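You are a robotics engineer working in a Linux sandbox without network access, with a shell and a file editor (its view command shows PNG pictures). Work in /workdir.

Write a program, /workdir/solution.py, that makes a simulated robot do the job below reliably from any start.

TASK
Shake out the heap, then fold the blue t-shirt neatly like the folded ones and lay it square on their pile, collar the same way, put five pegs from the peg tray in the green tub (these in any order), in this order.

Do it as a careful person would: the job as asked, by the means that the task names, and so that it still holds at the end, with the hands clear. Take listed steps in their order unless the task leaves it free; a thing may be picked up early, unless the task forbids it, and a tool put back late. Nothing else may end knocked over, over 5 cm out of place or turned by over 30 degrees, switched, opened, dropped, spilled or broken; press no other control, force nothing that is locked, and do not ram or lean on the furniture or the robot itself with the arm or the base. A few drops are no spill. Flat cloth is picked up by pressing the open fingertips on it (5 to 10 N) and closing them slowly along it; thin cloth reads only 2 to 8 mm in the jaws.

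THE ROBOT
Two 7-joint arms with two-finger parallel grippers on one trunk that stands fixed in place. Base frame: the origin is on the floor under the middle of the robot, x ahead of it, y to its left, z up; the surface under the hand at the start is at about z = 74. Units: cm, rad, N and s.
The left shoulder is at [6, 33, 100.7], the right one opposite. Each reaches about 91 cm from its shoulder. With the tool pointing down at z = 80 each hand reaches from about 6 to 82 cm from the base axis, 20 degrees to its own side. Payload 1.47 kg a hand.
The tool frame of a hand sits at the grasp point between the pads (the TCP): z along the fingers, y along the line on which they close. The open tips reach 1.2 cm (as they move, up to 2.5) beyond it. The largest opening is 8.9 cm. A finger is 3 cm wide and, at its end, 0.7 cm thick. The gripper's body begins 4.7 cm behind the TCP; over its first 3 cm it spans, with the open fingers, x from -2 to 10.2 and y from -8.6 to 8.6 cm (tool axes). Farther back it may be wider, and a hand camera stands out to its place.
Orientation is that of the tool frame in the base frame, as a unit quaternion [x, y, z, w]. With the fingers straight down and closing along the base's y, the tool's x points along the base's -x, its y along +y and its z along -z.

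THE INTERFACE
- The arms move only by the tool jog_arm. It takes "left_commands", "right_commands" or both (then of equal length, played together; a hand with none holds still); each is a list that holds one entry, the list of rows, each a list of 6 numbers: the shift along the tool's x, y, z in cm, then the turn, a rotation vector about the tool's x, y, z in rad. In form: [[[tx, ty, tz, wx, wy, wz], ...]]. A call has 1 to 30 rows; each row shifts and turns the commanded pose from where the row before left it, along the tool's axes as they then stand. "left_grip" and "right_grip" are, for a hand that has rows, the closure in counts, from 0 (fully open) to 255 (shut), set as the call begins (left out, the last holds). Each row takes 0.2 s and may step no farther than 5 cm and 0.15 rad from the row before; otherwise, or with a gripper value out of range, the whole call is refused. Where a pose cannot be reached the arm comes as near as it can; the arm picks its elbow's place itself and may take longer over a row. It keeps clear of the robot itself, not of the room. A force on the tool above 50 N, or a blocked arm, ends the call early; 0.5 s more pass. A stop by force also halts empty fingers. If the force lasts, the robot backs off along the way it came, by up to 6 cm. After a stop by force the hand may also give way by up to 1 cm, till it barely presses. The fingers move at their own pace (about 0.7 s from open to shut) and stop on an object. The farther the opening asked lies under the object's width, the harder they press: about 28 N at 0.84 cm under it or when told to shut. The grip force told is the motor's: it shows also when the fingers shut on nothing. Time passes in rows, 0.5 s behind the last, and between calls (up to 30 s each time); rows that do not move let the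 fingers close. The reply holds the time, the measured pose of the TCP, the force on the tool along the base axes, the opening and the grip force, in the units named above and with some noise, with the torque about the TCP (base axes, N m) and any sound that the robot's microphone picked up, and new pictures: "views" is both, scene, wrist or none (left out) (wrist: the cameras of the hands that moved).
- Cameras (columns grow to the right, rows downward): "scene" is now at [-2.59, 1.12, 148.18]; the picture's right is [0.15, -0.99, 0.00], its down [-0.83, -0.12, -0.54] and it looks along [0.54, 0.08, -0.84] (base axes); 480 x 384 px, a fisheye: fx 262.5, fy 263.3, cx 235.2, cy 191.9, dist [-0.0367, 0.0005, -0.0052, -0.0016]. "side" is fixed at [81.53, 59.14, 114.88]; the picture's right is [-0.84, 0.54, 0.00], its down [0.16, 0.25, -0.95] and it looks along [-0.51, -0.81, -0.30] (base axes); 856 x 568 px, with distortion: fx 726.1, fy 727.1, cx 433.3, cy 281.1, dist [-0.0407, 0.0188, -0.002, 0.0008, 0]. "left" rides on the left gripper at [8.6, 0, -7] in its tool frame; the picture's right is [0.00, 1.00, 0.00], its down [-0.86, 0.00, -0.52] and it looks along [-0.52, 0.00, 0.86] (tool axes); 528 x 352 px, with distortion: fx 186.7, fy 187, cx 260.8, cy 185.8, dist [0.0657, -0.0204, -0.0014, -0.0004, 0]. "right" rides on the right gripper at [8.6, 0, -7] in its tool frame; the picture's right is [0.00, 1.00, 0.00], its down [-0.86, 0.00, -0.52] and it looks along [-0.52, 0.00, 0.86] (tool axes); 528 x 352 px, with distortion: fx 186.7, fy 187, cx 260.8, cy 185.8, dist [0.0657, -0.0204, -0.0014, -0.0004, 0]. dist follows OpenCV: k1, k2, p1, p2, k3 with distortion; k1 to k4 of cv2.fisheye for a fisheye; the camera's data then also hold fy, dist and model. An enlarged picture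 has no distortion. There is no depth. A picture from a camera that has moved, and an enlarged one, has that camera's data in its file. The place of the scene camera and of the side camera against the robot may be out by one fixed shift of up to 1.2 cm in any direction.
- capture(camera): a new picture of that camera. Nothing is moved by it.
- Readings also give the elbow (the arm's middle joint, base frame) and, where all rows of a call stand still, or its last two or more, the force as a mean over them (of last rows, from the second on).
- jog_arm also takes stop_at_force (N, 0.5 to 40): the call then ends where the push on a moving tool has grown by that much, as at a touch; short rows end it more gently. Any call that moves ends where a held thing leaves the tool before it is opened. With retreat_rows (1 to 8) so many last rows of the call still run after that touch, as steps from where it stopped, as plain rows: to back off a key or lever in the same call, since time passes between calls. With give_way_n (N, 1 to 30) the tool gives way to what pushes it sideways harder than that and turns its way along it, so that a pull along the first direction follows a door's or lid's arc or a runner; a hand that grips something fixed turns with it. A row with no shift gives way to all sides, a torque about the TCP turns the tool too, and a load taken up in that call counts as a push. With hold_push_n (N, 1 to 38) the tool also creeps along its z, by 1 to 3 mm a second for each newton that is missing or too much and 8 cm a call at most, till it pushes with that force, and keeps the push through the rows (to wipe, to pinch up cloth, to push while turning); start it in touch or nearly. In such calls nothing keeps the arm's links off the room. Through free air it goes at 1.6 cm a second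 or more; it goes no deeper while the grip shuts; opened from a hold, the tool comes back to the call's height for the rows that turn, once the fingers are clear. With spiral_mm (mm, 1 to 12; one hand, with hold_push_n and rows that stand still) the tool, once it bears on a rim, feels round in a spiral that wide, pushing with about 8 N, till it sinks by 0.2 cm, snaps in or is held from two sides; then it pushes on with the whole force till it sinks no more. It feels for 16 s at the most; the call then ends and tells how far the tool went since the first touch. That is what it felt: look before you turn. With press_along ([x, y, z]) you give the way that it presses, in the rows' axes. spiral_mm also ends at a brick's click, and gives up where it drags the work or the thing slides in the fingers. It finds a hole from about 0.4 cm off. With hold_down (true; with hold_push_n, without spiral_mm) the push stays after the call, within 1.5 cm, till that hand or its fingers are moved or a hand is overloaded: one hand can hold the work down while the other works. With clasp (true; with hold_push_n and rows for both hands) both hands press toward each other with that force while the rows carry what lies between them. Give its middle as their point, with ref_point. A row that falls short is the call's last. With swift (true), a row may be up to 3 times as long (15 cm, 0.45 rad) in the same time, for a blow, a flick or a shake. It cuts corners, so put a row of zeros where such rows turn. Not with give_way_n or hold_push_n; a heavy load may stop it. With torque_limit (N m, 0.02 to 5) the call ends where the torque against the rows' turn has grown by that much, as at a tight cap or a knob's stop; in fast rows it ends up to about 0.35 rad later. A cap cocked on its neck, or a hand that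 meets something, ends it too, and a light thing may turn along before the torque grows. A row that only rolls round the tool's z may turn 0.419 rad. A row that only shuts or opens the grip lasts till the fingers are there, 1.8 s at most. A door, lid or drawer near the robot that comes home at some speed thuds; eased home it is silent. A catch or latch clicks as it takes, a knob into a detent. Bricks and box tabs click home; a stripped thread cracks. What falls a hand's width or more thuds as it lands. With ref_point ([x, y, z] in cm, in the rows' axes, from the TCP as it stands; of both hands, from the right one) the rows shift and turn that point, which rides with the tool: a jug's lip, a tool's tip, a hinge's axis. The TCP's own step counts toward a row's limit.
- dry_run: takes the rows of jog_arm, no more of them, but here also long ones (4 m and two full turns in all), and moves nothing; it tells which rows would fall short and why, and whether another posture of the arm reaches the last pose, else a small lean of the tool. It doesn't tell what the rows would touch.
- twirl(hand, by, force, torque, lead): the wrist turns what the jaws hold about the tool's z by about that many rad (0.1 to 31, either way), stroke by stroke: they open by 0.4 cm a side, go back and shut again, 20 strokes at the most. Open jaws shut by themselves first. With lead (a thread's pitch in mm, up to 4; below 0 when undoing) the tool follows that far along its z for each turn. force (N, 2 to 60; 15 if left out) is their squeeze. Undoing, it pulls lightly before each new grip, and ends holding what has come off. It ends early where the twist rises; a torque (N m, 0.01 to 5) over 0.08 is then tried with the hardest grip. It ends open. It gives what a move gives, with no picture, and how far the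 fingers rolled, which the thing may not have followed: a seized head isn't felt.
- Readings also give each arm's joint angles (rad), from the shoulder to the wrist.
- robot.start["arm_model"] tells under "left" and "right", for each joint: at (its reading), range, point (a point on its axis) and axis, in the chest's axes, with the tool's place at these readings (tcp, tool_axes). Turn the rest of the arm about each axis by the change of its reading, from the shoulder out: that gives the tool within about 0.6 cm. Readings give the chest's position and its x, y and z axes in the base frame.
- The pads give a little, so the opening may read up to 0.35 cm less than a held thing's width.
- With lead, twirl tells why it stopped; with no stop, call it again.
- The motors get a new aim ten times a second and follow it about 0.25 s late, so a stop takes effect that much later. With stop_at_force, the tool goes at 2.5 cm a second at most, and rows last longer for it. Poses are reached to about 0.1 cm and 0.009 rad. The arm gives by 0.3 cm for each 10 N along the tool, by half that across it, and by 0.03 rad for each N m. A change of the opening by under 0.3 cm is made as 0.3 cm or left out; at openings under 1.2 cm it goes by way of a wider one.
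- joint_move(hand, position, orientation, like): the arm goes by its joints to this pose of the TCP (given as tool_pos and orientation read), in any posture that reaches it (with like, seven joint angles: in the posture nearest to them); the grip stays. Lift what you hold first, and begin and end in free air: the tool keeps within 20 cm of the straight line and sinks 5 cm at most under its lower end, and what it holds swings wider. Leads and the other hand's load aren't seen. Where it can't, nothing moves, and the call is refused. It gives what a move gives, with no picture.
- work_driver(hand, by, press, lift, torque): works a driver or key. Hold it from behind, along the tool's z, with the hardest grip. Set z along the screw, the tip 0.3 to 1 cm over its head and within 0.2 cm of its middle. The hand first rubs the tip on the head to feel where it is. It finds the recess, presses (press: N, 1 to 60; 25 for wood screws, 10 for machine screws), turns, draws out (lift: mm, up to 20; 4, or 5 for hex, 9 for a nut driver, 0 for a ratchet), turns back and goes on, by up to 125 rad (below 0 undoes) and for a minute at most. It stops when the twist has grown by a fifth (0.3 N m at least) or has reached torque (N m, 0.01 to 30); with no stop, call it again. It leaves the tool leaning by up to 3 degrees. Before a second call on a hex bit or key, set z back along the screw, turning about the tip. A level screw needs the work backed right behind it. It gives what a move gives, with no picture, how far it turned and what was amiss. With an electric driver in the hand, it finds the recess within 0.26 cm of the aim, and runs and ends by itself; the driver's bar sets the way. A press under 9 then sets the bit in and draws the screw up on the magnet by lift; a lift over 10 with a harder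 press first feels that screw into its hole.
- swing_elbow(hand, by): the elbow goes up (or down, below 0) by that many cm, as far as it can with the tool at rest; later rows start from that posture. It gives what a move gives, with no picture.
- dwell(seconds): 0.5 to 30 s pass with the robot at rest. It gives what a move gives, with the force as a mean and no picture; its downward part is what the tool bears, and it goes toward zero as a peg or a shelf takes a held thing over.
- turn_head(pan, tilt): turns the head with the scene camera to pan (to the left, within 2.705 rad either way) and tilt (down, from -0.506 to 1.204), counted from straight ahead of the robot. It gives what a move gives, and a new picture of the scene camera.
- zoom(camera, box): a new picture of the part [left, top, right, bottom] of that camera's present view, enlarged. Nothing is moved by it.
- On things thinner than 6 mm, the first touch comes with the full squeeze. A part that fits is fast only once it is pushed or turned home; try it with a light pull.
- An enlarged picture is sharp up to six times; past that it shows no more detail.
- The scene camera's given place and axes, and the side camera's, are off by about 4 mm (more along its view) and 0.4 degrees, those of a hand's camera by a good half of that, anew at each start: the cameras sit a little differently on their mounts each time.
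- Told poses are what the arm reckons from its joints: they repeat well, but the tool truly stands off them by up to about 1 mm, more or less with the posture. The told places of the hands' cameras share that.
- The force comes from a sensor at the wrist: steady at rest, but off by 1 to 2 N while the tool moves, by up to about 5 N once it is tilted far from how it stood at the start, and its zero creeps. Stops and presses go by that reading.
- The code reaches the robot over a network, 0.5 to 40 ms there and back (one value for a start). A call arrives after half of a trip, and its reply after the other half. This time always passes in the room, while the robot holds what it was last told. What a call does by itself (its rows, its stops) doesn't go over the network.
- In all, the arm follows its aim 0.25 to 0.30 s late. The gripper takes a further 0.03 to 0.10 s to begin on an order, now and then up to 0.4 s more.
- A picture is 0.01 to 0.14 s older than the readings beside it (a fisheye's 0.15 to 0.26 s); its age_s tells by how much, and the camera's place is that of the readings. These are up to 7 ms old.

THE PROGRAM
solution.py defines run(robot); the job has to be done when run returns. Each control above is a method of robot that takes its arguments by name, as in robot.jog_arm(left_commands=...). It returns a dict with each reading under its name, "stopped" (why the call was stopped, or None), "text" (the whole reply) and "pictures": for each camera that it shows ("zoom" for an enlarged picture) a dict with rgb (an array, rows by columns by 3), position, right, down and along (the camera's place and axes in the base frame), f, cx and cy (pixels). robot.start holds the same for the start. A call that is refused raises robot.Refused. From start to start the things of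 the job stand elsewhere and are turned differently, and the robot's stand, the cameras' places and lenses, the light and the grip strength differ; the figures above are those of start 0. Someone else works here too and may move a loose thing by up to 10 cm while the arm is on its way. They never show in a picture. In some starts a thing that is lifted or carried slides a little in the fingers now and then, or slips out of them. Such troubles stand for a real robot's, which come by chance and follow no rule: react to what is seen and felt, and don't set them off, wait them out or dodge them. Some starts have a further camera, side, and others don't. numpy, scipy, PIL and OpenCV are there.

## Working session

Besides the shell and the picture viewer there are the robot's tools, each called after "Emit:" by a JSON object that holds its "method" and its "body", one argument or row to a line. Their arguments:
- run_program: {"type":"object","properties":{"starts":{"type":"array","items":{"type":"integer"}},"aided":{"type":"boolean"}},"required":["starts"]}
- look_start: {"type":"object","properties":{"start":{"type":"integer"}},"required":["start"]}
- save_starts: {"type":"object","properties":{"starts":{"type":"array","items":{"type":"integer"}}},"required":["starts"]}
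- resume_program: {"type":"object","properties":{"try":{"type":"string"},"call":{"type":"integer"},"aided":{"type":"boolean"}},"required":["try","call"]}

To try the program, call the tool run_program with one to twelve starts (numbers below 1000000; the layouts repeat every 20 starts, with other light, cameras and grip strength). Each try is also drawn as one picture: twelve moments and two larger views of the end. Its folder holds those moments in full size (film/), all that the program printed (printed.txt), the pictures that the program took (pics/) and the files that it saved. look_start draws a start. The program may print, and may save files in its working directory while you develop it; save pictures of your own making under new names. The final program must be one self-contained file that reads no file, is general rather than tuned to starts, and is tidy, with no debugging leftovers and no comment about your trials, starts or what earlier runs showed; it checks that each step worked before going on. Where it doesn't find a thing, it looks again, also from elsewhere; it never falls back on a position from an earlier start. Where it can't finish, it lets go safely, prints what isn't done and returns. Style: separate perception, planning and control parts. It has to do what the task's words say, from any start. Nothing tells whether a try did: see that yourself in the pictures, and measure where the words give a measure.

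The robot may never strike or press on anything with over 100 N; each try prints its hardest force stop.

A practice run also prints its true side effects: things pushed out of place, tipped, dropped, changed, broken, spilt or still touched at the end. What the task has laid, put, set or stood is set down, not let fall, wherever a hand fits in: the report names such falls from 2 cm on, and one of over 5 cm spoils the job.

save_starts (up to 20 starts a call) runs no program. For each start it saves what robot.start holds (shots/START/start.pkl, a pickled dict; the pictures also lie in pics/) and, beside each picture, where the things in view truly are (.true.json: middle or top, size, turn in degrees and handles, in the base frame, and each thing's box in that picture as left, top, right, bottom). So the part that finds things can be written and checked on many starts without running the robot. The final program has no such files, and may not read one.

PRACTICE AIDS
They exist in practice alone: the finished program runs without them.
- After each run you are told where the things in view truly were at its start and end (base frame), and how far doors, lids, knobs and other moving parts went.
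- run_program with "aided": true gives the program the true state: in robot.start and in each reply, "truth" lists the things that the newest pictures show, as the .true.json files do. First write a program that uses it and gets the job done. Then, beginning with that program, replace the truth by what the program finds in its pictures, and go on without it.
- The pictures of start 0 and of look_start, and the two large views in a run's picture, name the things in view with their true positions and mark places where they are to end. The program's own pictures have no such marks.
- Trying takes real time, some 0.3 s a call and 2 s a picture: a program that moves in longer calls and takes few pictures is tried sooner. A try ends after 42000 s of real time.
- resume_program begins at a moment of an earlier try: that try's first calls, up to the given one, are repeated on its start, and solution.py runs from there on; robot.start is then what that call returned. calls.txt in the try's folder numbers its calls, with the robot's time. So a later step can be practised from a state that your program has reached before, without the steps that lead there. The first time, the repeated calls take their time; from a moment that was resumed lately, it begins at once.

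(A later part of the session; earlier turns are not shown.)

```bash
cd /workdir; cat dev/elib2.py dev/e19.py
```

```text
d=np.radians
class Box:
    def __init__(self,centre,yaw,size): self.centre=vec(*centre[:2]); self.yaw=yaw; self.size=vec(*size[:2])
    def local(self,p): u=heading(self.yaw); return np.stack([(p-self.centre)@u,(p-self.centre)@leftward(u)],-1)
    def at(self,a,b): u=heading(self.yaw); return self.centre+u*a+leftward(u)*b
    def distance(self,p): return np.linalg.norm(np.maximum(np.abs(self.local(p))-self.size/2,0),axis=-1)
def true_box(A,name,size):
    t=A.truth(name); return Box(t['centre'],wrap(d(t['yaw']+90),np.pi),size)
def edges(A,z=74.6,hide=False,box=(12,100,-30,40)):
    pic=A.zoom([[20,box[3],74],[20,box[2],74],[95,(box[2]+box[3])/2,74]]); pl=Plan(pic,z,box); m=blue_mask(pl.rgb)
    m&=A.pile.distance(np.stack([pl.x,pl.y],-1)-[1.2,1.5])>0; m&=A.pile.distance(np.stack([pl.x,pl.y],-1))>0.8
    if not hide: return pl.outline(patches(m)[0])
    P=np.vstack([pl.outline(k) for k in patches(m,400)])
    return P[~pic.hidden(np.c_[P,np.full(len(P),z)],A.links())]
class Spread:
    def __init__(s,P,u,fix=False):
        s.P=P; H=np.sort(cv2.convexHull(P.astype(np.float32),returnPoints=False)[:,0]); best=None
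        for i,j in zip(H,np.roll(H,-1)):
            e=P[j]-P[i]; L=norm(e); n=leftward(e/L)
            if 10<L<18 and n@u>0.85 and (best is None or (P[i]+P[j])@u<best[0]): best=((P[i]+P[j])@u,(P[i]+P[j])/2)
        s.o=best[1]; s.set(u)
        if not fix:
            L=s.Q[:,0].max(); mid=np.mean([(s.side(1,a)-s.side(-1,a))/2 for a in L-vec(6,9,12,15)]); s.set(unit(s.at(L-10,mid)-s.o))
        s.L=np.median(s.Q[(np.abs(s.Q[:,1])<4)&(s.Q[:,0]>20),0])
    def set(s,u): s.u=u; s.v=leftward(u); s.yaw=bearing(u); s.Q=s.local(s.P)
    def local(s,p): return np.stack([(p-s.o)@s.u,(p-s.o)@s.v],-1)
    def at(s,a,b): return s.o+s.u*a+s.v*b
    def side(s,k,a):
        m=np.abs(s.Q[:,0]-a)<1; return float(np.max(k*s.Q[m,1])) if m.any() else 0.
    def profile(s,at): return [(a,round(s.side(1,a),1),round(s.side(-1,a),1)) for a in at]
def normals(P,k=6): t=np.roll(P,-k,0)-np.roll(P,k,0); t/=np.linalg.norm(t,axis=1,keepdims=True); return np.c_[-t[:,1],t[:,0]]
def shoulder(A,S,k,vmax,hand=None):
    N=normals(S.P); out=S.P-N*1.6
    ok=(S.Q[:,0]<22)&(k*S.Q[:,1]<vmax)&(np.min([b.distance(out) for b in A.boxes],0)>1.6)&(out[:,0]>A.edge+0.5)
    if hand: ok&=np.linalg.norm(S.P-SHOULDER[hand][:2],axis=1)<80
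    i=np.argmax(np.where(ok,k*S.Q[:,1]-0.25*S.Q[:,0],-99)); return S.P[i],N[i]
def across(n,near=0.): return near+wrap(bearing(n)-np.pi/2-near,np.pi)
def tension(A,axis): return (A.force('right')-A.force('left'))[:2]@axis
def stretch(A,S,pull):
    T={}; share={}
    for h,k in SIDE.items():
        p,n=shoulder(A,S,k,40); T[h]=aim(p+n*0.8,74.2,across(n)); share[h]=1+max(0,32-np.max(k*S.Q[:,1])); log(h,S.local(p),np.degrees(T[h][3]),share[h])
    A.pinch(T,opening=3.6)
    A.move({h:A.shifted(h,*(-S.u*pull/2),z=3.5) for h in SIDE},step=2); t0=tension(A,S.v)
    for i in range(14):
        A.move({h:A.shifted(h,*(S.v*k*1.5*share[h]/sum(share.values())-S.u*(i<2)*pull/4)) for h,k in SIDE.items()}); log('  tension',tension(A,S.v),t0)
        if tension(A,S.v)>1.8 and i>0: break
    A.note('taut')
    A.move({h:A.shifted(h,z=-1.5) for h in SIDE}); A.still(SIDE,jaws=2.2); A.move({h:A.shifted(h,*(S.v*k*1.5),z=2) for h,k in SIDE.items()}); A.park(); A.note('stretched')
def side_fold(A,S,h,f):
    k=SIDE[h]; g=OTHER[h]; W=lambda a,b:S.at(a,k*b)
    uf=S.L-3.5; vf=S.side(k,uf-1)-0.6
    p,n=shoulder(A,S,k,28,g); un,vn=S.local(p+n*0.6)*[1,k]; ang=across(n,S.yaw+k*-0.8*-1*-1)-S.yaw; ang=wrap(ang,np.pi); log('far',uf,vf,'near',un,vn,np.degrees(ang))
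    A.pinch({g:aim(W(un,vn),74.2,S.yaw+ang,0.65),h:aim(W(uf,vf),74.2,S.yaw)},opening=3.6)
    rf=vf-1.8-f; rn=vn-1.8*np.cos(ang)-f; more={h:-2.,g:-2.}
    def at(t,hgt): return {h:aim(W(uf+0.4,f+rf*t-(t<-0.9)*more[h]),74.7+hgt*rf+1.0*(t<0),S.yaw),g:aim(W(un,f+rn*t-(t<-0.9)*more[g]),75+hgt*rn+1.0*(t<0),S.yaw+ang*t,0.65)}
    A.move(at(0.8,0.4),at(0,0.9),at(-0.5,0.5),at(-1,0.12),step=2.2); A.note('folded')
    for i in range(3):
        E=S.local(edges(A,75,True))*[1,k]; E=E[E[:,1]>10]
        prof=np.array([(x,np.max(E[np.abs(E[:,0]-x)<1,1])) for x in np.arange(7,S.L-4,3.) if (np.abs(E[:,0]-x)<1).any()])
        log('profile',[tuple(np.round(p,1).tolist()) for p in prof])
        wn=np.exp(-((prof[:,0]-15)/14)**2); wf=np.exp(-((prof[:,0]-52)/14)**2); e={g:wn@(prof[:,1]-f)/(wn.sum()+0.3),h:wf@(prof[:,1]-f)/(wf.sum()+0.3)}; log('err',e)
        if max(e.values())<0.5 or i==2: break
        for x in e: more[x]+=np.clip(1.7*e[x],-0.5,5)
        A.move(at(-1,0.06),step=1.5)
    A.move(at(-1,0.0),step=1.5)
    A.still(SIDE,jaws=2.0); A.move({x:A.shifted(x,*(-k*S.v*2.5),z=0.3) for x in SIDE},step=1.5); A.park(); A.note('side '+h)
def cross_fold(A,S,f):
    up=S.L-1.2; vv={h:k*(S.side(k,S.L-4)-1.0) for h,k in SIDE.items()}
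    yaw={h:np.clip(S.yaw-k*d(45),*(bearing(S.at(up,vv[h])-SHOULDER[h][:2])+vec(-0.4,0.4))) for h,k in SIDE.items()}
    T={h:aim(S.at(up,vv[h]),74.2,yaw[h]) for h in SIDE}; log(vv,yaw,[lean_needed(h,T[h][:3]) for h in SIDE])
    A.pinch(T,opening=4.4)
    R=up-1.5-f-0.7
    def at(t,hgt): return {h:aim(S.at(f+R*t,vv[h]-k*0.6),74.5+hgt*R+2*(t<0),S.yaw-k*d(90)+(yaw[h]-S.yaw+k*d(90))*t*(1 if t>0 else 0.6)) for h,k in SIDE.items()}
    A.move(at(0.9,0.25),at(0,0.9),step=2.5); A.note('apex'); A.zoom([[20,40,74],[20,-28,74],[95,8,74],[60,8,110]])
    A.move(at(-0.7,0.35),at(-1,0.0),step=2.2); A.note('folded')
    A.still(SIDE,jaws=2.5); A.move({x:A.shifted(x,*(-S.u*2.5),z=0.3) for x in SIDE},step=1.5); A.park(); A.note('crossed')
def slide_tray(A,tray,to):
    g=lambda c,z:aim(c-leftward(heading(tray.yaw))*16.8,z,tray.yaw,0,0.25)
    A.take_posture('left',g(tray.centre,89)); A.move({'left':g(tray.centre,77.5)},jaws={'left':2.3}); A.move({'left':g(tray.centre,74.55)},step=2,stop_at_force=5)
    A.still(['left'],jaws=0); A.note('rim'); A.move({'left':g(to,74.55)},step=1.5); A.note('slid')
    A.still(['left'],jaws=2.3); A.park(['left'])
def carry(A,S,pile):
    L=S.L; vv={h:k*(S.side(k,L-4)-2.0) for h,k in SIDE.items()}; ue={h:np.max(S.Q[np.abs(S.Q[:,1]-vv[h])<1.5,0]) for h in SIDE}; log(vv,ue)
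    A.pinch({h:aim(S.at(ue[h]-1.2,vv[h]),74.6,S.yaw+k*d(90)) for h,k in SIDE.items()},opening=6)
    um=np.mean(list(ue.values()))
    up=lambda back,z:{h:aim(S.at(um-back+(ue[h]-um)*(back<5),vv[h]),z,S.yaw+k*d(90)) for h,k in SIDE.items()}
    A.move(up(2.5,81),up(14,82+L),step=2.5); A.note('hang'); A.capture('scene')
    top=78.4; far=pile.size[0]/2
    on=lambda a,z,lean=0:{h:aim(pile.at(a,vv[h]),z,pile.yaw+k*d(90),lean) for h,k in SIDE.items()}
    A.move(on(far+1,top+L+3),step=3); A.still(SIDE,rows=3); A.note('above'); A.view=Picture(A.call('turn_head',pan=0.45,tilt=0.8)['pictures']['scene'])
    A.move(on(far,top+L-2.5),on(far-7,top+L-6.5),step=2); A.note('touch'); A.capture('scene')
    A.move(on(far-L+5,top+8,0.4),on(far-L+1.0,top+1.5,0.7),step=2); A.note('laid'); A.capture('scene')
    A.still(SIDE,jaws=3.5); A.move({h:A.shifted(h,x=-4,z=4) for h in SIDE}); A.park(['right']); A.move({'left':A.shifted('left',z=12)}); A.take_posture('left',aim((35,75),110)) if 0 else A.take_posture('left',aim((30,0),100))
    A.note('released'); c=pile.centre; A.zoom([[c[0]+a,c[1]+b,78] for a in (-23,23) for b in (-20,20)]); log(A.truth())
def setup(A):
    A.view=A.capture('scene'); A.edge=25
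    A.pile=Box((50.1,54.3),d(2),(37.2,28.6)); A.tray=Box((50.5,54.4),d(2),(39,34))
    A.boxes=[A.tray,Box((38.9,-30.1),d(-15),(15,21)),Box((57.7,-32.7),d(-4),(12,15))]
def level(h,t,out,dip=0.07):
    t=t.copy()
    for _ in range(3):
        y=tool_pose(h,t)[1][:,1]; s=np.sign(y[:2]@out); t[5]+=np.arcsin(y[2])+s*dip
    return t
def grab(A,T,outs,opening,least=0.1):
    T={h:level(h,T[h],outs[h]) for h in T}; log('tilt',{h:(round(T[h][5],2),tool_pose(h,T[h])[1][:,1].round(2).tolist()) for h in T})
    A.pinch(T,opening=opening)
    for i in range(3):
        bad=[h for h in T if A.opening(h)<least]
        if not bad: return
        log('MISS',bad); A.still(bad,jaws=opening)
        for h in bad: T[h]=T[h]-np.r_[outs[h]*0.7,0,0,0,0]
        A.move({h:T[h]+vec(0,0,3,0,0,0) for h in bad}); A.move({h:T[h]+vec(0,0,1.2,0,0,0) for h in bad})
        down=unit(-sum(A.pose(h)[1][2] for h in bad)).tolist()
        A.still(bad,4,hold_push_n=7,press_along=down); A.still(bad,6,jaws=0,hold_push_n=7,press_along=down); A.note('again')
def cross_fold(A,S,f):
    up=S.L-2.0; vv={h:k*(S.side(k,S.L-4)-0.8) for h,k in SIDE.items()}
    yaw={h:np.clip(S.yaw-k*d(45),*(bearing(S.at(up,vv[h])-SHOULDER[h][:2])+vec(-0.15,0.15))) for h,k in SIDE.items()}
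    T={h:aim(S.at(up,vv[h]),74.2,yaw[h]) for h in SIDE}; log(vv,yaw,[lean_needed(h,T[h][:3]) for h in SIDE])
    grab(A,T,{h:S.v*k for h,k in SIDE.items()},4.4)
    R=up-f-1; w=-1.; more={h:-2. for h in SIDE}
    def at(t,hgt): return {h:aim(S.at(f+R*t-(t<-0.9)*more[h],vv[h]+k*w),74.7+hgt*R+1*(t<0),S.yaw-k*d(90)+(yaw[h]-S.yaw+k*d(90))*t*(1 if t>0 else 0.6)) for h,k in SIDE.items()}
    A.move(at(0.95,0.12),at(0.7,0.35),step=2.5)
    for i in range(6):
        A.still(SIDE,rows=2); log('w',w,tension(A,S.v))
        if tension(A,S.v)>2.5 or i==5: break
        w+=0.5; A.move(at(0.7,0.35))
    A.move(at(0,0.85),step=2.5); A.note('apex'); A.zoom([[20,40,74],[20,-28,74],[95,8,74],[60,8,110]])
    A.move(at(-0.6,0.48),at(-1,0.12),step=2.2); A.note('folded')
    for i in range(3):
        E=S.local(edges(A,75,True)); E=E[E[:,0]>25]
        e={h:np.median([np.max(E[np.abs(E[:,1]-k*v)<1,0]) for v in (4,8,12,16) if (np.abs(E[:,1]-k*v)<1).any()])-f for h,k in SIDE.items()}; log('err',e)
        if max(e.values())<0.5 or i==2: break
        for x in e: more[x]+=np.clip(1.7*e[x],-0.5,6)
        A.move(at(-1,0.08),step=1.5)
    A.move(at(-1,0.0),step=1.5)
    A.still(SIDE,jaws=2.2); A.move({x:A.shifted(x,*(-S.u*1.5+S.v*k*1.5),z=0.3) for x,k in SIDE.items()},step=1.5); A.park(); A.note('crossed')
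def side_fold(A,S,h,f):
    k=SIDE[h]; g=OTHER[h]; W=lambda a,b:S.at(a,k*b)
    Lk=np.max(S.Q[np.abs(S.Q[:,1]-k*19)<2,0]); uf=Lk-2.2; vf=S.side(k,uf-1.5)-1.0
    p,n=shoulder(A,S,k,28,g); un,vn=S.local(p+n*0.6)*[1,k]; ang=across(n,S.yaw+k*-0.8*-1*-1)-S.yaw; ang=wrap(ang,np.pi); log('far',uf,vf,'near',un,vn,np.degrees(ang))
    grab(A,{g:aim(W(un,vn),74.2,S.yaw+ang,0.65),h:aim(W(uf,vf),74.3,S.yaw)},{g:-n,h:k*S.v},4.4)
    rf=vf-1.8-f; rn=vn-1.8*np.cos(ang)-f; more={h:-2.,g:-2.}
    def at(t,hgt): return {h:aim(W(uf+0.4,f+rf*t-(t<-0.9)*more[h]),74.9+hgt*rf+1.3*(t<0),S.yaw),g:aim(W(un,f+rn*t-(t<-0.9)*more[g]),75+hgt*rn+1.3*(t<0),S.yaw+ang*t,0.65)}
    A.move(at(0.8,0.4),at(0,0.9),at(-0.5,0.5),at(-1,0.12),step=2.2); A.note('folded')
    for i in range(3):
        E=S.local(edges(A,75,True))*[1,k]; E=E[E[:,1]>11.5]
        prof=np.array([(x,np.max(E[np.abs(E[:,0]-x)<1,1])) for x in np.arange(7,S.L-2,2.) if (np.abs(E[:,0]-x)<1).any()]+[(20,f)])
        log('profile',[tuple(np.round(p,1).tolist()) for p in prof])
        wn=np.exp(-((prof[:,0]-11)/10)**2); wf=np.exp(-((prof[:,0]-33)/10)**2); e={g:wn@(prof[:,1]-f)/(wn.sum()+0.3),h:wf@(prof[:,1]-f)/(wf.sum()+0.3)}; log('err',e)
        if max(e.values())<0.5 or i==2: break
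        for x in e: more[x]+=np.clip(1.7*e[x],-0.5,5)
        A.move(at(-1,0.06),step=1.5)
    A.move(at(-1,0.0),step=1.5)
    A.still(SIDE,jaws=2.2); A.move({x:A.shifted(x,*(-k*S.v*2.5),z=0.3) for x in SIDE},step=1.5); A.park(); A.note('side '+h)
def run(robot):
    A=Arms(robot); A.aims=dict(PARK); setup(A)
    S=Spread(edges(A),unit(vec(1,0.09))); log(S.o,S.u,S.L)
    cross_fold(A,S,36.5); S=Spread(edges(A),S.u,True)
    for h in ('right','left'):
        log(S.o,S.u,S.L,S.profile((2,4,6,8,12,16,20,25,30,34)))
        side_fold(A,S,h,14.0); P=edges(A,75); S.P=P; S.set(S.u)
    log(S.o,S.u,S.L,S.profile((2,4,6,8,12,16,20,25,30,34)))
    slide_tray(A,A.tray,vec(44,43)); A.capture('scene'); pile=true_box(A,'folded t-shirt',(37.2,28.6))
    S.P=edges(A,75); S.set(S.u); carry(A,S,pile)
def carry(A,S,pile):
    vv={h:k*(S.side(k,31)-2.2) for h,k in SIDE.items()}; ue={h:np.max(S.Q[np.abs(S.Q[:,1]-vv[h])<1.5,0]) for h in SIDE}; log(vv,ue)
    L=np.mean(list(ue.values()))+0.5
    grab(A,{h:aim(S.at(ue[h]-1.4,vv[h]),74.8,S.yaw+k*d(90)) for h,k in SIDE.items()},dict.fromkeys(SIDE,S.u),6.5,0.3)
    um=np.mean(list(ue.values()))
    up=lambda back,z:{h:aim(S.at(um-back+(ue[h]-um)*(back<5),vv[h]),z,S.yaw+k*d(90)) for h,k in SIDE.items()}
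    A.move(up(2.5,81),up(14,82+L),step=2.5); A.note('hang'); A.capture('scene'); A.capture('side')
    top=78.4; far=pile.size[0]/2
    on=lambda a,z,lean=0:{h:aim(pile.at(a,vv[h]),z,pile.yaw+k*d(90),lean) for h,k in SIDE.items()}
    A.move(on(far+1,top+L+3),step=3); A.still(SIDE,rows=3); A.note('above'); A.view=Picture(A.call('turn_head',pan=0.45,tilt=0.8)['pictures']['scene']); A.capture('side')
    A.move(on(far,top+L-2.5),on(far-7,top+L-6.5),step=2); A.note('touch'); A.capture('scene')
    A.move(on(far-L+5,top+8,0.4),on(far-L+1.0,top+1.5,0.7),step=2); A.note('laid'); A.capture('scene')
    A.still(SIDE,jaws=3.5); A.move({h:A.shifted(h,x=-4,z=4) for h in SIDE}); A.park(['right']); A.move({'left':A.shifted('left',z=12)}); A.take_posture('left',aim((52,45),108))
    A.note('released'); c=pile.centre; A.zoom([[c[0]+a,c[1]+b,78] for a in (-23,23) for b in (-20,20)]); log(A.truth()); A.capture('left'); A.capture('side')
```

```bash
cd /workdir; for f in e7 e8 e2 e2lib e3 elib off top mont; do echo "#### $f"; cat dev/$f.py; done
```

```text
#### e7
def cnt(w): return float(np.interp(w,[0,4.0,4.75,5.4,8.87],[245,140,120,100,0]))
def things(A,name): return [t for t in A.reply.get('truth',[]) if t['name']==name]
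def run(robot):
    A=Arms(robot)
    for h in SIDE:
        K=Kin(robot.start,h); p=V(42,42 if h=='left' else -30,108); q,e=K.ik(p,tool(0),[0,-0.2,0,1.8,0,1.5,0])
        if h=='left':
            p0,R0=A.pose(h); A.go({h:(V(45,30,108),R0)})
        A.jmove(h,p,tool(0),q); print(h,q,e,A.last[h+'_joint angles'],A.last[h+'_elbow'])
    cam=A.head(0.15,0.8); T=A.reply['truth']; json.dump(T,open('t0.json','w'))
    tray=[t for t in T if t['name']=='linen tray']; 
    A.go({'left':(V(48,55,108),tool(0))},views='wrist'); json.dump(A.reply['truth'],open('t1.json','w'))
    tray=things(A,'linen tray')[0]; print(tray,things(A,'folded t-shirt'))
    c=V(*tray['centre'][:2]); a=np.radians(tray['yaw']); a=(a+np.pi)%np.pi-np.pi/2; 
    u=V(np.cos(a),np.sin(a)); v=V(-u[1],u[0])
    A.go({'left':(V(*(c+4*u),104),tool(a))},views='wrist')
    g=c-v*16.8; R=Rz(a)@Rx(0.25)@RD
    tip=lambda z:V(*g,z)-2.5*R[:,2]
    A.go({'left':(tip(84),R)},grip={'left':cnt(2.2)},views='wrist'); print('open',A.last['left_opening'])
    A.go({'left':(tip(74.55),R)},step=2,stop_at_force=5,views='wrist'); A.log('rim'); print(A.last['stopped'],tip(74.55))
    A.grip(left=255); A.log('grip')
    p,R=A.pose('left')
    A.go({'left':(p+V(-3,-7,0),R)},step=1.5,views='both'); A.log('pulled'); print(things(A,'linen tray'),things(A,'folded t-shirt'))
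    A.go({'left':(p,R)},step=1.5,views='both'); A.log('pushed'); print(things(A,'linen tray'),things(A,'folded t-shirt'))
    A.grip(left=cnt(2.2)); A.go({'left':(p-8*R[:,2],R)},{'left':(V(42,42,108),tool(0))})
    A.go({'right':(V(40,-32,100),tool(0))},views='wrist',grip={'right':cnt(3.2)}); json.dump(A.reply['truth'],open('t2.json','w')); print('open',A.last['right_opening'])
    tub=things(A,'green tub')[0]; pegs=sorted(things(A,'peg'),key=lambda t:-t['centre'][1])
    tc=V(*tub['centre'][:2]); ta=(np.radians(tub['yaw'])+np.pi)%np.pi-np.pi/2; tv=V(-np.sin(ta),np.cos(ta))
    for k,pg in enumerate(pegs):
        c=V(*pg['centre'][:2]); a=(np.radians(pg['yaw'])+np.pi)%np.pi-np.pi/2
        A.go({'right':(V(*c,87),tool(a))},views='wrist',grip={'right':cnt(3.2)}); json.dump(A.reply['truth'],open(f'p{k}.json','w'))
        A.go({'right':(V(*c,80),tool(a))}); A.go({'right':(V(*c,77.3),tool(a))},step=1.5,stop_at_force=6); A.log('down'); print(A.last['stopped'])
        A.grip(right=cnt(0.8)); A.log('gripped')
        d=tc+tv*[-2.6,2.6,0,-1.3,1.3][k]
        A.go({'right':(V(*c,88),tool(a))},{'right':(V(*d,88),tool(ta))},views='wrist'); A.log('over')
        A.go({'right':(V(*d,81.5),tool(ta))}); A.go({'right':(V(*d,77.3),tool(ta))},step=1.5,stop_at_force=3); A.log('in'); print(A.last['stopped'])
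        A.grip(right=cnt(2.5)); A.go({'right':(V(*d,87),tool(ta))})
    A.go({'right':(V(46,-30,100),tool(0))},views='both')
#### e8
def shirt_outline(A,y0,y1,z=74.6):
    pic=A.zoom([[20,y1,74],[20,y0,74],[95,(y0+y1)/2,74]]); pl=Plan(pic,z,(12,100,y0,y1)); m=patches(blue_mask(pl.rgb))[0]
    return pl.outline(m)
def park(A):
    A.move({h:A.shifted(h,z=max(0,88-A.aims[h][2])) for h in SIDE},{'left':aim((42,48),102),'right':aim((42,-32),102)})
def run(robot):
    A=Arms(robot); A.aims={'left':aim((45,45),102),'right':aim((42,-30),102)}
    for h in SIDE: A.take_posture(h,A.aims[h])
    A.view=A.capture('scene'); d=np.radians
    C={'left':vec(34.3,26.8),'right':vec(42.9,-19.9)}; v=unit(C['left']-C['right']); u=-leftward(v); a0=bearing(u)
    T={h:aim(C[h]+1.3*unit(u-SIDE[h]*v),74.2,a0-SIDE[h]*d(135)) for h in SIDE}
    T['right']=aim(C['right']+2.4*v+1.0*u,74.2,a0+d(90))
    A.move({h:T[h]+vec(0,0,18,0,0,0) for h in SIDE})
    A.pinch(T)
    if min(A.opening(h) for h in SIDE)<0.1: return
    yc=8; w=21
    def both(x,z,yaw,l=0,**k): return dict({h:aim((x,yc+SIDE[h]*w),z,-SIDE[h]*d(yaw),l) for h in SIDE},**k)
    A.move({h:A.shifted(h,z=8) for h in SIDE},both(46,110,90),both(44,143,90)); A.note('up')
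    for w in (22,22.7,23.4):
        A.move(both(44,143,90)); A.note('apart')
        if abs(A.force('left')[1]-A.force('right')[1])>2.5: break
    A.move(both(52,149,90),both(42,140,90),both(52,149,90),both(42,143,90),both(42,143,90),both(42,143,90),step=14,swift=True); A.note('shaken')
    A.zoom([[44,45,145],[44,-25,145],[44,10,74]])
    if not A.move(both(23,143,90)): return
    A.note('front'); A.capture('scene')
    if not A.move(both(24,137,90),both(80,84,60,0.3),both(86,77,45,0.3),step=3.5): return
    A.note('laid')
    P=shirt_outline(A,-28,40); log('xmin',P[:,0].min())
    for h in SIDE:
        s=SIDE[h]; e=w; f=14.3; e2=2*f-e
        A.move({h:aim((85,yc+s*(e-3)),82,-s*d(20),0.3)},{h:aim((83.5,yc+s*f),83,0,0.3)},{h:aim((82.5,yc+s*(e2+2)),80,s*d(30),0.3)},{h:aim((82.5,yc+s*e2),76.8,s*d(45),0.3)},step=2.5)
        A.note('folded'); A.still([h],jaws=4)
        A.move({h:A.shifted(h,z=9)},{h:aim((60,yc+s*36),98)})
    park(A); A.note('far pair')
    P=shirt_outline(A,-28,40); top=P[:,0].min(); nk=P[P[:,0]<top+4]; y0=(nk[:,1].max()+nk[:,1].min())/2; log('top',top,'y0',y0)
    A.zoom([[20,yc+32,74],[20,yc-32,74],[55,yc,74]])
#### e2
def table_pts(cam,y0,y1,z=74.8):
    m=blue(cam.rgb); v,u=np.nonzero(m); P=cam.on_z(np.c_[u,v].astype(float),z)
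    ok=(P[:,1]>y0)&(P[:,1]<y1)&(P[:,0]<110)&(P[:,0]>10); m2=np.zeros_like(m); m2[v[ok],u[ok]]=True
    m2=biggest(m2); v,u=np.nonzero(m2); return cam.on_z(np.c_[u,v].astype(float),z)
def hang_low(A,h):
    cam=A.cap(); p,_=A.pose(h); m=blue(cam.rgb); v,u=np.nonzero(m); d=cam.ray(np.c_[u,v].astype(float))
    P=cam.p+d*((p[0]-cam.p[0])/d[:,0])[:,None]
    ok=(np.abs(P[:,1]-p[1])<20)&(P[:,2]<p[2]); m2=np.zeros_like(m); m2[v[ok],u[ok]]=True; m2=biggest(m2)
    P=P[m2[v,u]]; return P[np.argmin(P[:,2])]
def up_tool(h,z,p):
    az=np.arctan2(p[1]-33*SIDE[h],p[0]-6); return tool(az,np.clip((z-105)/45,0,1)*1.6+np.clip((z-155)/20,0,1)*0.4)
def shake(A,h,amp=7,n=2):
    p,R=A.pose(h); way=[]
    for i in range(n): way+=[{h:(p-V(0,0,amp),R)},{h:(p,R)}]
    A.go(*way,step=14,swift=True)
def run(robot):
    A=Arms(robot)
    for h in SIDE:
        K=Kin(robot.start,h); p=V(42,42 if h=='left' else -28,108); q,e=K.ik(p,tool(0),[0,-0.2,0,1.8,0,1.5,0])
        if h=='left':
            p0,R0=A.pose(h); A.go({h:(V(45,30,108),R0)})
        A.jmove(h,p,tool(0),q); print(h,q,e,A.last[h+'_joint angles'],A.last[h+'_elbow']); A.log('park')
    cam=A.head(0.15,0.8); yc=A.truth()['centre'][1]
    z=A.zoom_on(cam,[[30,yc+30,74],[30,yc-30,74],[85,yc,74]])
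    P=table_pts(z,yc-22,yc+22); c=P.mean(0); P=P[P[:,0]<c[0]+2]; d=np.linalg.norm(P-c,axis=1); tip=P[np.argmax(d)]; u=(tip-c)/d.max()
    g=tip-2.5*u; yaw=np.arctan2(u[1],u[0]); yaw=(yaw+np.pi/2)%np.pi-np.pi/2; print('tip',tip,u,yaw)
    A.go({'left':(V(g[0],g[1],100),tool(yaw))})
    A.pinch(left=(g[:2],tool(yaw)))
    h='left'
    for k in range(2):
        s=SIDE[h]; o=OTHER[h]; xy=V(46,yc-s*8)
        p,R=A.pose(h)
        A.go({h:(p+V(0,0,12),R)},{h:(V(*xy,125),up_tool(h,125,xy))},{h:(V(*xy,150),up_tool(h,150,xy))},{h:(V(*xy,172),up_tool(h,172,xy))}) if k==0 else None
        A.log('lifted'); print(A.last[h+'_joint angles'],A.last[h+'_elbow'])
        A.cap(); shake(A,h,9,3); A.log('shaken')
        low=hang_low(A,h); p,R=A.pose(h); L=p[2]-low[2]; print('low',low,L); A.log('hang')
        try: A.cap('side')
        except robot.Refused: pass
        z0=TABLE+L+1; e=xy+V(0,s*22)
        A.go({h:(V(*xy,min(z0,172)),up_tool(h,min(z0,172),xy))},{h:(V(*e,z0-24),up_tool(h,z0-24,e)),'step':3})
        z=A.zoom_on(cam,[[28,yc+30,74],[28,yc-30,74],[75,yc,74]]); A.log('laid')
        P=table_pts(z,yc-26,yc+26); P=P[P[:,0]<62]; tip=P[np.argmin(s*P[:,1])]; near=P[np.linalg.norm(P-tip,axis=1)<4.5]; g=near.mean(0); print('tip',tip,g)
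        Rg=tool(s*np.pi/2*0.0)
        A.go({o:(V(g[0],g[1]-s*4,95),Rg)})
        A.pinch(**{o:(g[:2]-V(0,s*1.5),Rg)})
        po,_=A.pose(o); e1=V(46,yc+s*22); e2=V(46,yc-s*18)
        A.go({o:(po+V(0,0,10),Rg)},{h:(V(*e1,135),up_tool(h,135,e1)),o:(V(*e2,135),up_tool(o,135,e2))},views='both'); A.log('both')
        if k==0:
            A.grip(**{h:0}); A.log('released'); xy=V(46,yc+s*8); pk=V(42,42,108)
            A.go({h:(V(42,45,125),tool(0,0.5)),o:(V(*e2,150),up_tool(o,150,e2))},{h:(pk,tool(0)),o:(V(*xy,172),up_tool(o,172,xy))})
        h=o
    e1=V(46,yc+30); e2=V(46,yc-30)
    A.go({'left':(V(*e1,140),up_tool('left',140,e1)),'right':(V(*e2,140),up_tool('right',140,e2))},views='both'); A.log('apart')
#### e2lib
def table_pts(cam,y0,y1,z=74.8):
    m=blue(cam.rgb); v,u=np.nonzero(m); P=cam.on_z(np.c_[u,v].astype(float),z)
    ok=(P[:,1]>y0)&(P[:,1]<y1)&(P[:,0]<110)&(P[:,0]>10); m2=np.zeros_like(m); m2[v[ok],u[ok]]=True
    m2=biggest(m2); v,u=np.nonzero(m2); return cam.on_z(np.c_[u,v].astype(float),z)
def hang_low(A,h):
    cam=A.cap(); p,_=A.pose(h); m=blue(cam.rgb); v,u=np.nonzero(m); d=cam.ray(np.c_[u,v].astype(float))
    P=cam.p+d*((p[0]-cam.p[0])/d[:,0])[:,None]
    ok=(np.abs(P[:,1]-p[1])<20)&(P[:,2]<p[2]); m2=np.zeros_like(m); m2[v[ok],u[ok]]=True; m2=biggest(m2)
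    P=P[m2[v,u]]; return P[np.argmin(P[:,2])]
def up_tool(h,z,p):
    az=np.arctan2(p[1]-33*SIDE[h],p[0]-6); return tool(az,np.clip((z-105)/45,0,1)*1.6+np.clip((z-155)/20,0,1)*0.4)
def shake(A,h,amp=7,n=2):
    p,R=A.pose(h); way=[]
    for i in range(n): way+=[{h:(p-V(0,0,amp),R)},{h:(p,R)}]
    A.go(*way,step=14,swift=True)
#### e3
def run(robot):
    A=Arms(robot); yc=10
    cam=A.cap()
    A.zoom_on(cam,[[46,45,145],[46,-25,145],[46,10,92]])
    A.go({'left':(V(64,38,118),tool(0,0.7)),'right':(V(64,-18,118),tool(0,0.7))},{'left':(V(36,38,86),tool(0,0.3)),'right':(V(36,-18,86),tool(0,0.3))}); A.log('laid')
    z=A.zoom_on(cam,[[25,yc+38,74],[25,yc-38,74],[90,yc,74]])
    A.go({'left':(V(36,30,80),tool(0,0.2))}); A.grip(left=0)
    t=A.truth(); g=V(*t['own_corners'][2][:2]); c=V(*t['centre'][:2]); u=(c-g)/np.linalg.norm(c-g); g=g+1.5*u
    A.go({'left':(V(36,30,92),tool(0))},{'left':(V(*g,90),tool(0,0.2))},views='both'); A.log('above')
    A.pinch(left=(g,tool(0,0.2)))
    A.go({'left':(V(*g,90),tool(0,0.2))},{'left':(V(46,yc+24,142),tool(-0.2,1.3)),'right':(V(46,yc-24,142),tool(0.2,1.3))}); A.log('up')
    for w in (28,30,31.5):
        A.go({'left':(V(46,yc+w,142),None),'right':(V(46,yc-w,142),None)}); A.log('apart')
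        if abs(A.last['left_force'][1])>2.5: break
    w=w-0.5
    A.zoom_on(cam,[[46,45,145],[46,-25,145],[46,10,78]])
    try: A.cap('side')
    except robot.Refused: pass
    def both(x,z,l,**k): return dict({'left':(V(x,yc+w,z),tool(0,l)),'right':(V(x,yc-w,z),tool(0,l))},**k)
    A.go(both(34,138,1.1),both(32,126,0.7),both(76,86,0.7),both(78,80,0.7)); A.log('laid')
    z=A.zoom_on(cam,[[25,yc+38,74],[25,yc-38,74],[90,yc,74]])
    A.grip(left=0,right=0)
    A.go(both(78,92,0.7),{'left':(V(45,45,105),tool(0)),'right':(V(42,-30,105),tool(0))}); A.log('free')
    z=A.zoom_on(cam,[[25,yc+38,74],[25,yc-38,74],[90,yc,74]])
#### elib
def shirt_outline(A,y0=-28,y1=40,z=74.6):
    pic=A.zoom([[20,y1,74],[20,y0,74],[95,(y0+y1)/2,74]]); pl=Plan(pic,z,(12,100,y0,y1)); m=patches(blue_mask(pl.rgb))[0]
    return pl.outline(m)
def neck(P):
    H=np.sort(cv2.convexHull(P.astype(np.float32),returnPoints=False)[:,0]); best=None
    for i,j in zip(H,np.roll(H,-1)):
        e=P[j]-P[i]; L=norm(e); n=leftward(e/L)
        if 10<L<18 and n[0]>0.85 and (best is None or P[i,0]+P[j,0]<best[0]): best=(P[i,0]+P[j,0],(P[i]+P[j])/2,n)
    return best[1]
def frame(P):
    o=neck(P); far=P[P[:,0]>P[:,0].max()-25]; far=far[far[:,0]<P[:,0].max()-7]
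    mid=(far[:,1].max()+far[:,1].min())/2; c=(far[far[:,1]>mid].mean(0)+far[far[:,1]<mid].mean(0))/2
    return o,unit(c-o)
def edge(Q,s,u0,w=1.5):
    m=np.abs(Q[:,0]-u0)<w; return s*np.max(s*Q[m,1])
#### off
import json,sys,glob
from PIL import Image
exec(open('/workdir/dev/src/a_head.py').read().replace("open('log.txt', 'w')","sys.stdout")); exec(open('/workdir/dev/src/b_cam.py').read())
def load(f):
    d=json.load(open(f[:-4]+'.json')); d['rgb']=np.array(Image.open(f).convert('RGB')); return Picture(d)
def show(rgb,f='/workdir/tmp/a.png'): Image.fromarray(rgb).save(f)
#### top
# usage: top.py z x0 x1 y0 y1 res cols files...
import sys; sys.path.insert(0,'/workdir/dev')
import cam,cv2,numpy as np
z,x0,x1,y0,y1,res=map(float,sys.argv[1:7]); cols=int(sys.argv[7]); ims=[]
for f in sys.argv[8:]:
    im=cam.topview(cam.load(f),z,x0,x1,y0,y1,res); im=(255*(im/255.)**0.75).astype(np.uint8)
    cv2.putText(im,f.split('/')[-3][:3]+'s'+f.split('/')[-3].split('start')[-1]+' '+f.split('/')[-1][:3],(30,im.shape[0]-6),0,0.45,(0,0,255),1); ims.append(im)
while len(ims)%cols: ims.append(ims[0]*0)
cv2.imwrite('/workdir/tmp/a.png',np.vstack([np.hstack(ims[i:i+cols]) for i in range(0,len(ims),cols)]))
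#### mont
import sys,cv2,numpy as np,glob
# mont.py cols cellw files...
cols=int(sys.argv[1]); w=int(sys.argv[2]); fs=sys.argv[3:]
ims=[]
for f in fs:
    im=cv2.imread(f)
    if im is None: continue
    im=cv2.resize(im,(w,int(im.shape[0]*w/im.shape[1])),interpolation=cv2.INTER_AREA)
    p=f.split('/'); cv2.putText(im,(p[-3].replace('_start','s')+' ' if len(p)>2 else '')+p[-1][:-4],(3,12),0,0.4,(0,255,255),1); ims.append(im)
rows=[]
for i in range(0,len(ims),cols):
    g=ims[i:i+cols]; h=max(x.shape[0] for x in g); R=np.zeros((h,w*cols,3),np.uint8)
    for j,x in enumerate(g): R[:x.shape[0],j*w:j*w+w]=x
    rows.append(R)
cv2.imwrite('/workdir/tmp/a.png',np.vstack(rows))
```

```bash
cd /workdir; ls runs/005_start13 runs/005_start13/pics runs/010_start1/pics; cat runs/005_start13/log.txt | head -60; cat shots/0/pics/000_scene.true.json | head -c 3000; ls shots/0/pics
```

```text
runs/005_start13:
calls.txt
film
film.png
pics
printed.txt
solution.py

runs/005_start13/pics:
000_left.json
000_left.png
000_right.json
000_right.png
000_scene.json
000_scene.png
000_side.json
000_side.png
005_scene.json
005_scene.png
006_zoom.json
006_zoom.png
011_left.json
011_left.png
015_scene.json
015_scene.png
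017_scene.json
017_scene.png
018_side.json
018_side.png
020_zoom.json
020_zoom.png
025_right.json
025_right.png
027_left.json
027_left.png
027_right.json
027_right.png
027_scene.json
027_scene.png
030_scene.json
030_scene.png
033_scene.json
033_scene.png
034_side.json
034_side.png
036_zoom.json
036_zoom.png
041_left.json
041_left.png
043_left.json
043_left.png
043_right.json
043_right.png
043_scene.json
043_scene.png
044_left.json
044_left.png
044_right.json
044_right.png
044_scene.json
044_scene.png

runs/010_start1/pics:
000_left.json
000_left.png
000_right.json
000_right.png
000_scene.json
000_scene.png
000_side.json
000_side.png
005_scene.json
005_scene.png
006_left.json
006_left.png
007_left.json
007_left.png
008_left.json
008_left.png
010_left.json
010_left.png
013_left.json
013_left.png
013_scene.json
013_scene.png
014_left.json
014_left.png
014_scene.json
014_scene.png
017_right.json
017_right.png
018_right.json
018_right.png
023_right.json
023_right.png
030_right.json
030_right.png
035_right.json
035_right.png
041_right.json
041_right.png
046_right.json
046_right.png
053_right.json
053_right.png
058_right.json
058_right.png
064_right.json
064_right.png
069_right.json
069_right.png
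076_right.json
076_right.png
076_scene.json
076_scene.png
{"time_s": 0.0, "things": [{"name": "blue t-shirt", "centre": [56.3, 10.1, 78.4], "corners": [[45.4, 17.3, 75.0], [50.0, 2.6, 80.1], [65.4, 3.0, 74.3], [62.8, 24.7, 74.7]], "top_z": 88.4, "own_corners": [[65.8, 11.0, 74.5], [55.3, 8.3, 74.2], [64.3, 22.8, 75.1], [63.3, 4.2, 74.1]], "lies_open": 0.12, "neck": [45.4, 13.3, 74.5], "box": [198, 128, 262, 187]}, {"name": "peg", "centre": [40.6, -37.0, 75.3], "size": [1.7, 7.2, 1.6], "yaw": -94.0, "tilt": 0, "foot_top_z": [74.5, 76.1], "box": [359, 204, 365, 225]}, {"name": "tub", "top": [56.5, -30.6, 74.4], "size": [13.4, 10.4], "yaw": -90.0}, {"name": "peg", "centre": [40.5, -25.0, 75.3], "size": [1.7, 7.2, 1.6], "yaw": -84.0, "tilt": 0, "foot_top_z": [74.5, 76.1], "box": [326, 201, 335, 223]}, {"name": "peg", "centre": [42.2, -33.0, 75.3], "size": [1.7, 7.2, 1.6], "yaw": -86.0, "tilt": 0, "foot_top_z": [74.5, 76.1], "box": [348, 199, 356, 221]}, {"name": "peg", "centre": [41.3, -29.0, 75.3], "size": [1.7, 7.2, 1.6], "yaw": -93.0, "tilt": 0, "foot_top_z": [74.5, 76.1], "box": [338, 200, 345, 221]}, {"name": "peg", "centre": [41.4, -41.0, 75.3], "size": [1.7, 7.2, 1.6], "yaw": -87.0, "tilt": 0, "foot_top_z": [74.5, 76.1], "box": [368, 204, 376, 225]}, {"name": "peg tray", "centre": [41.4, -33.0, 74.6], "size": [21.0, 15.0, 1.2], "yaw": -89.0, "tilt": 0, "foot_top_z": [74.0, 75.2], "box": [321, 191, 381, 238]}, {"name": "green tub", "centre": [56.5, -30.6, 77.0], "size": [15.0, 12.0, 6.0], "yaw": -90.0, "tilt": 0, "foot_top_z": [74.0, 80.0], "box": [324, 152, 367, 191]}]}000_left.json
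000_left.png
000_left.true.json
000_right.json
000_right.png
000_right.true.json
000_scene.json
000_scene.png
000_scene.true.json
000_side.json
000_side.png
000_side.true.jsoncat: runs/005_start13/log.txt: No such file or directory
```

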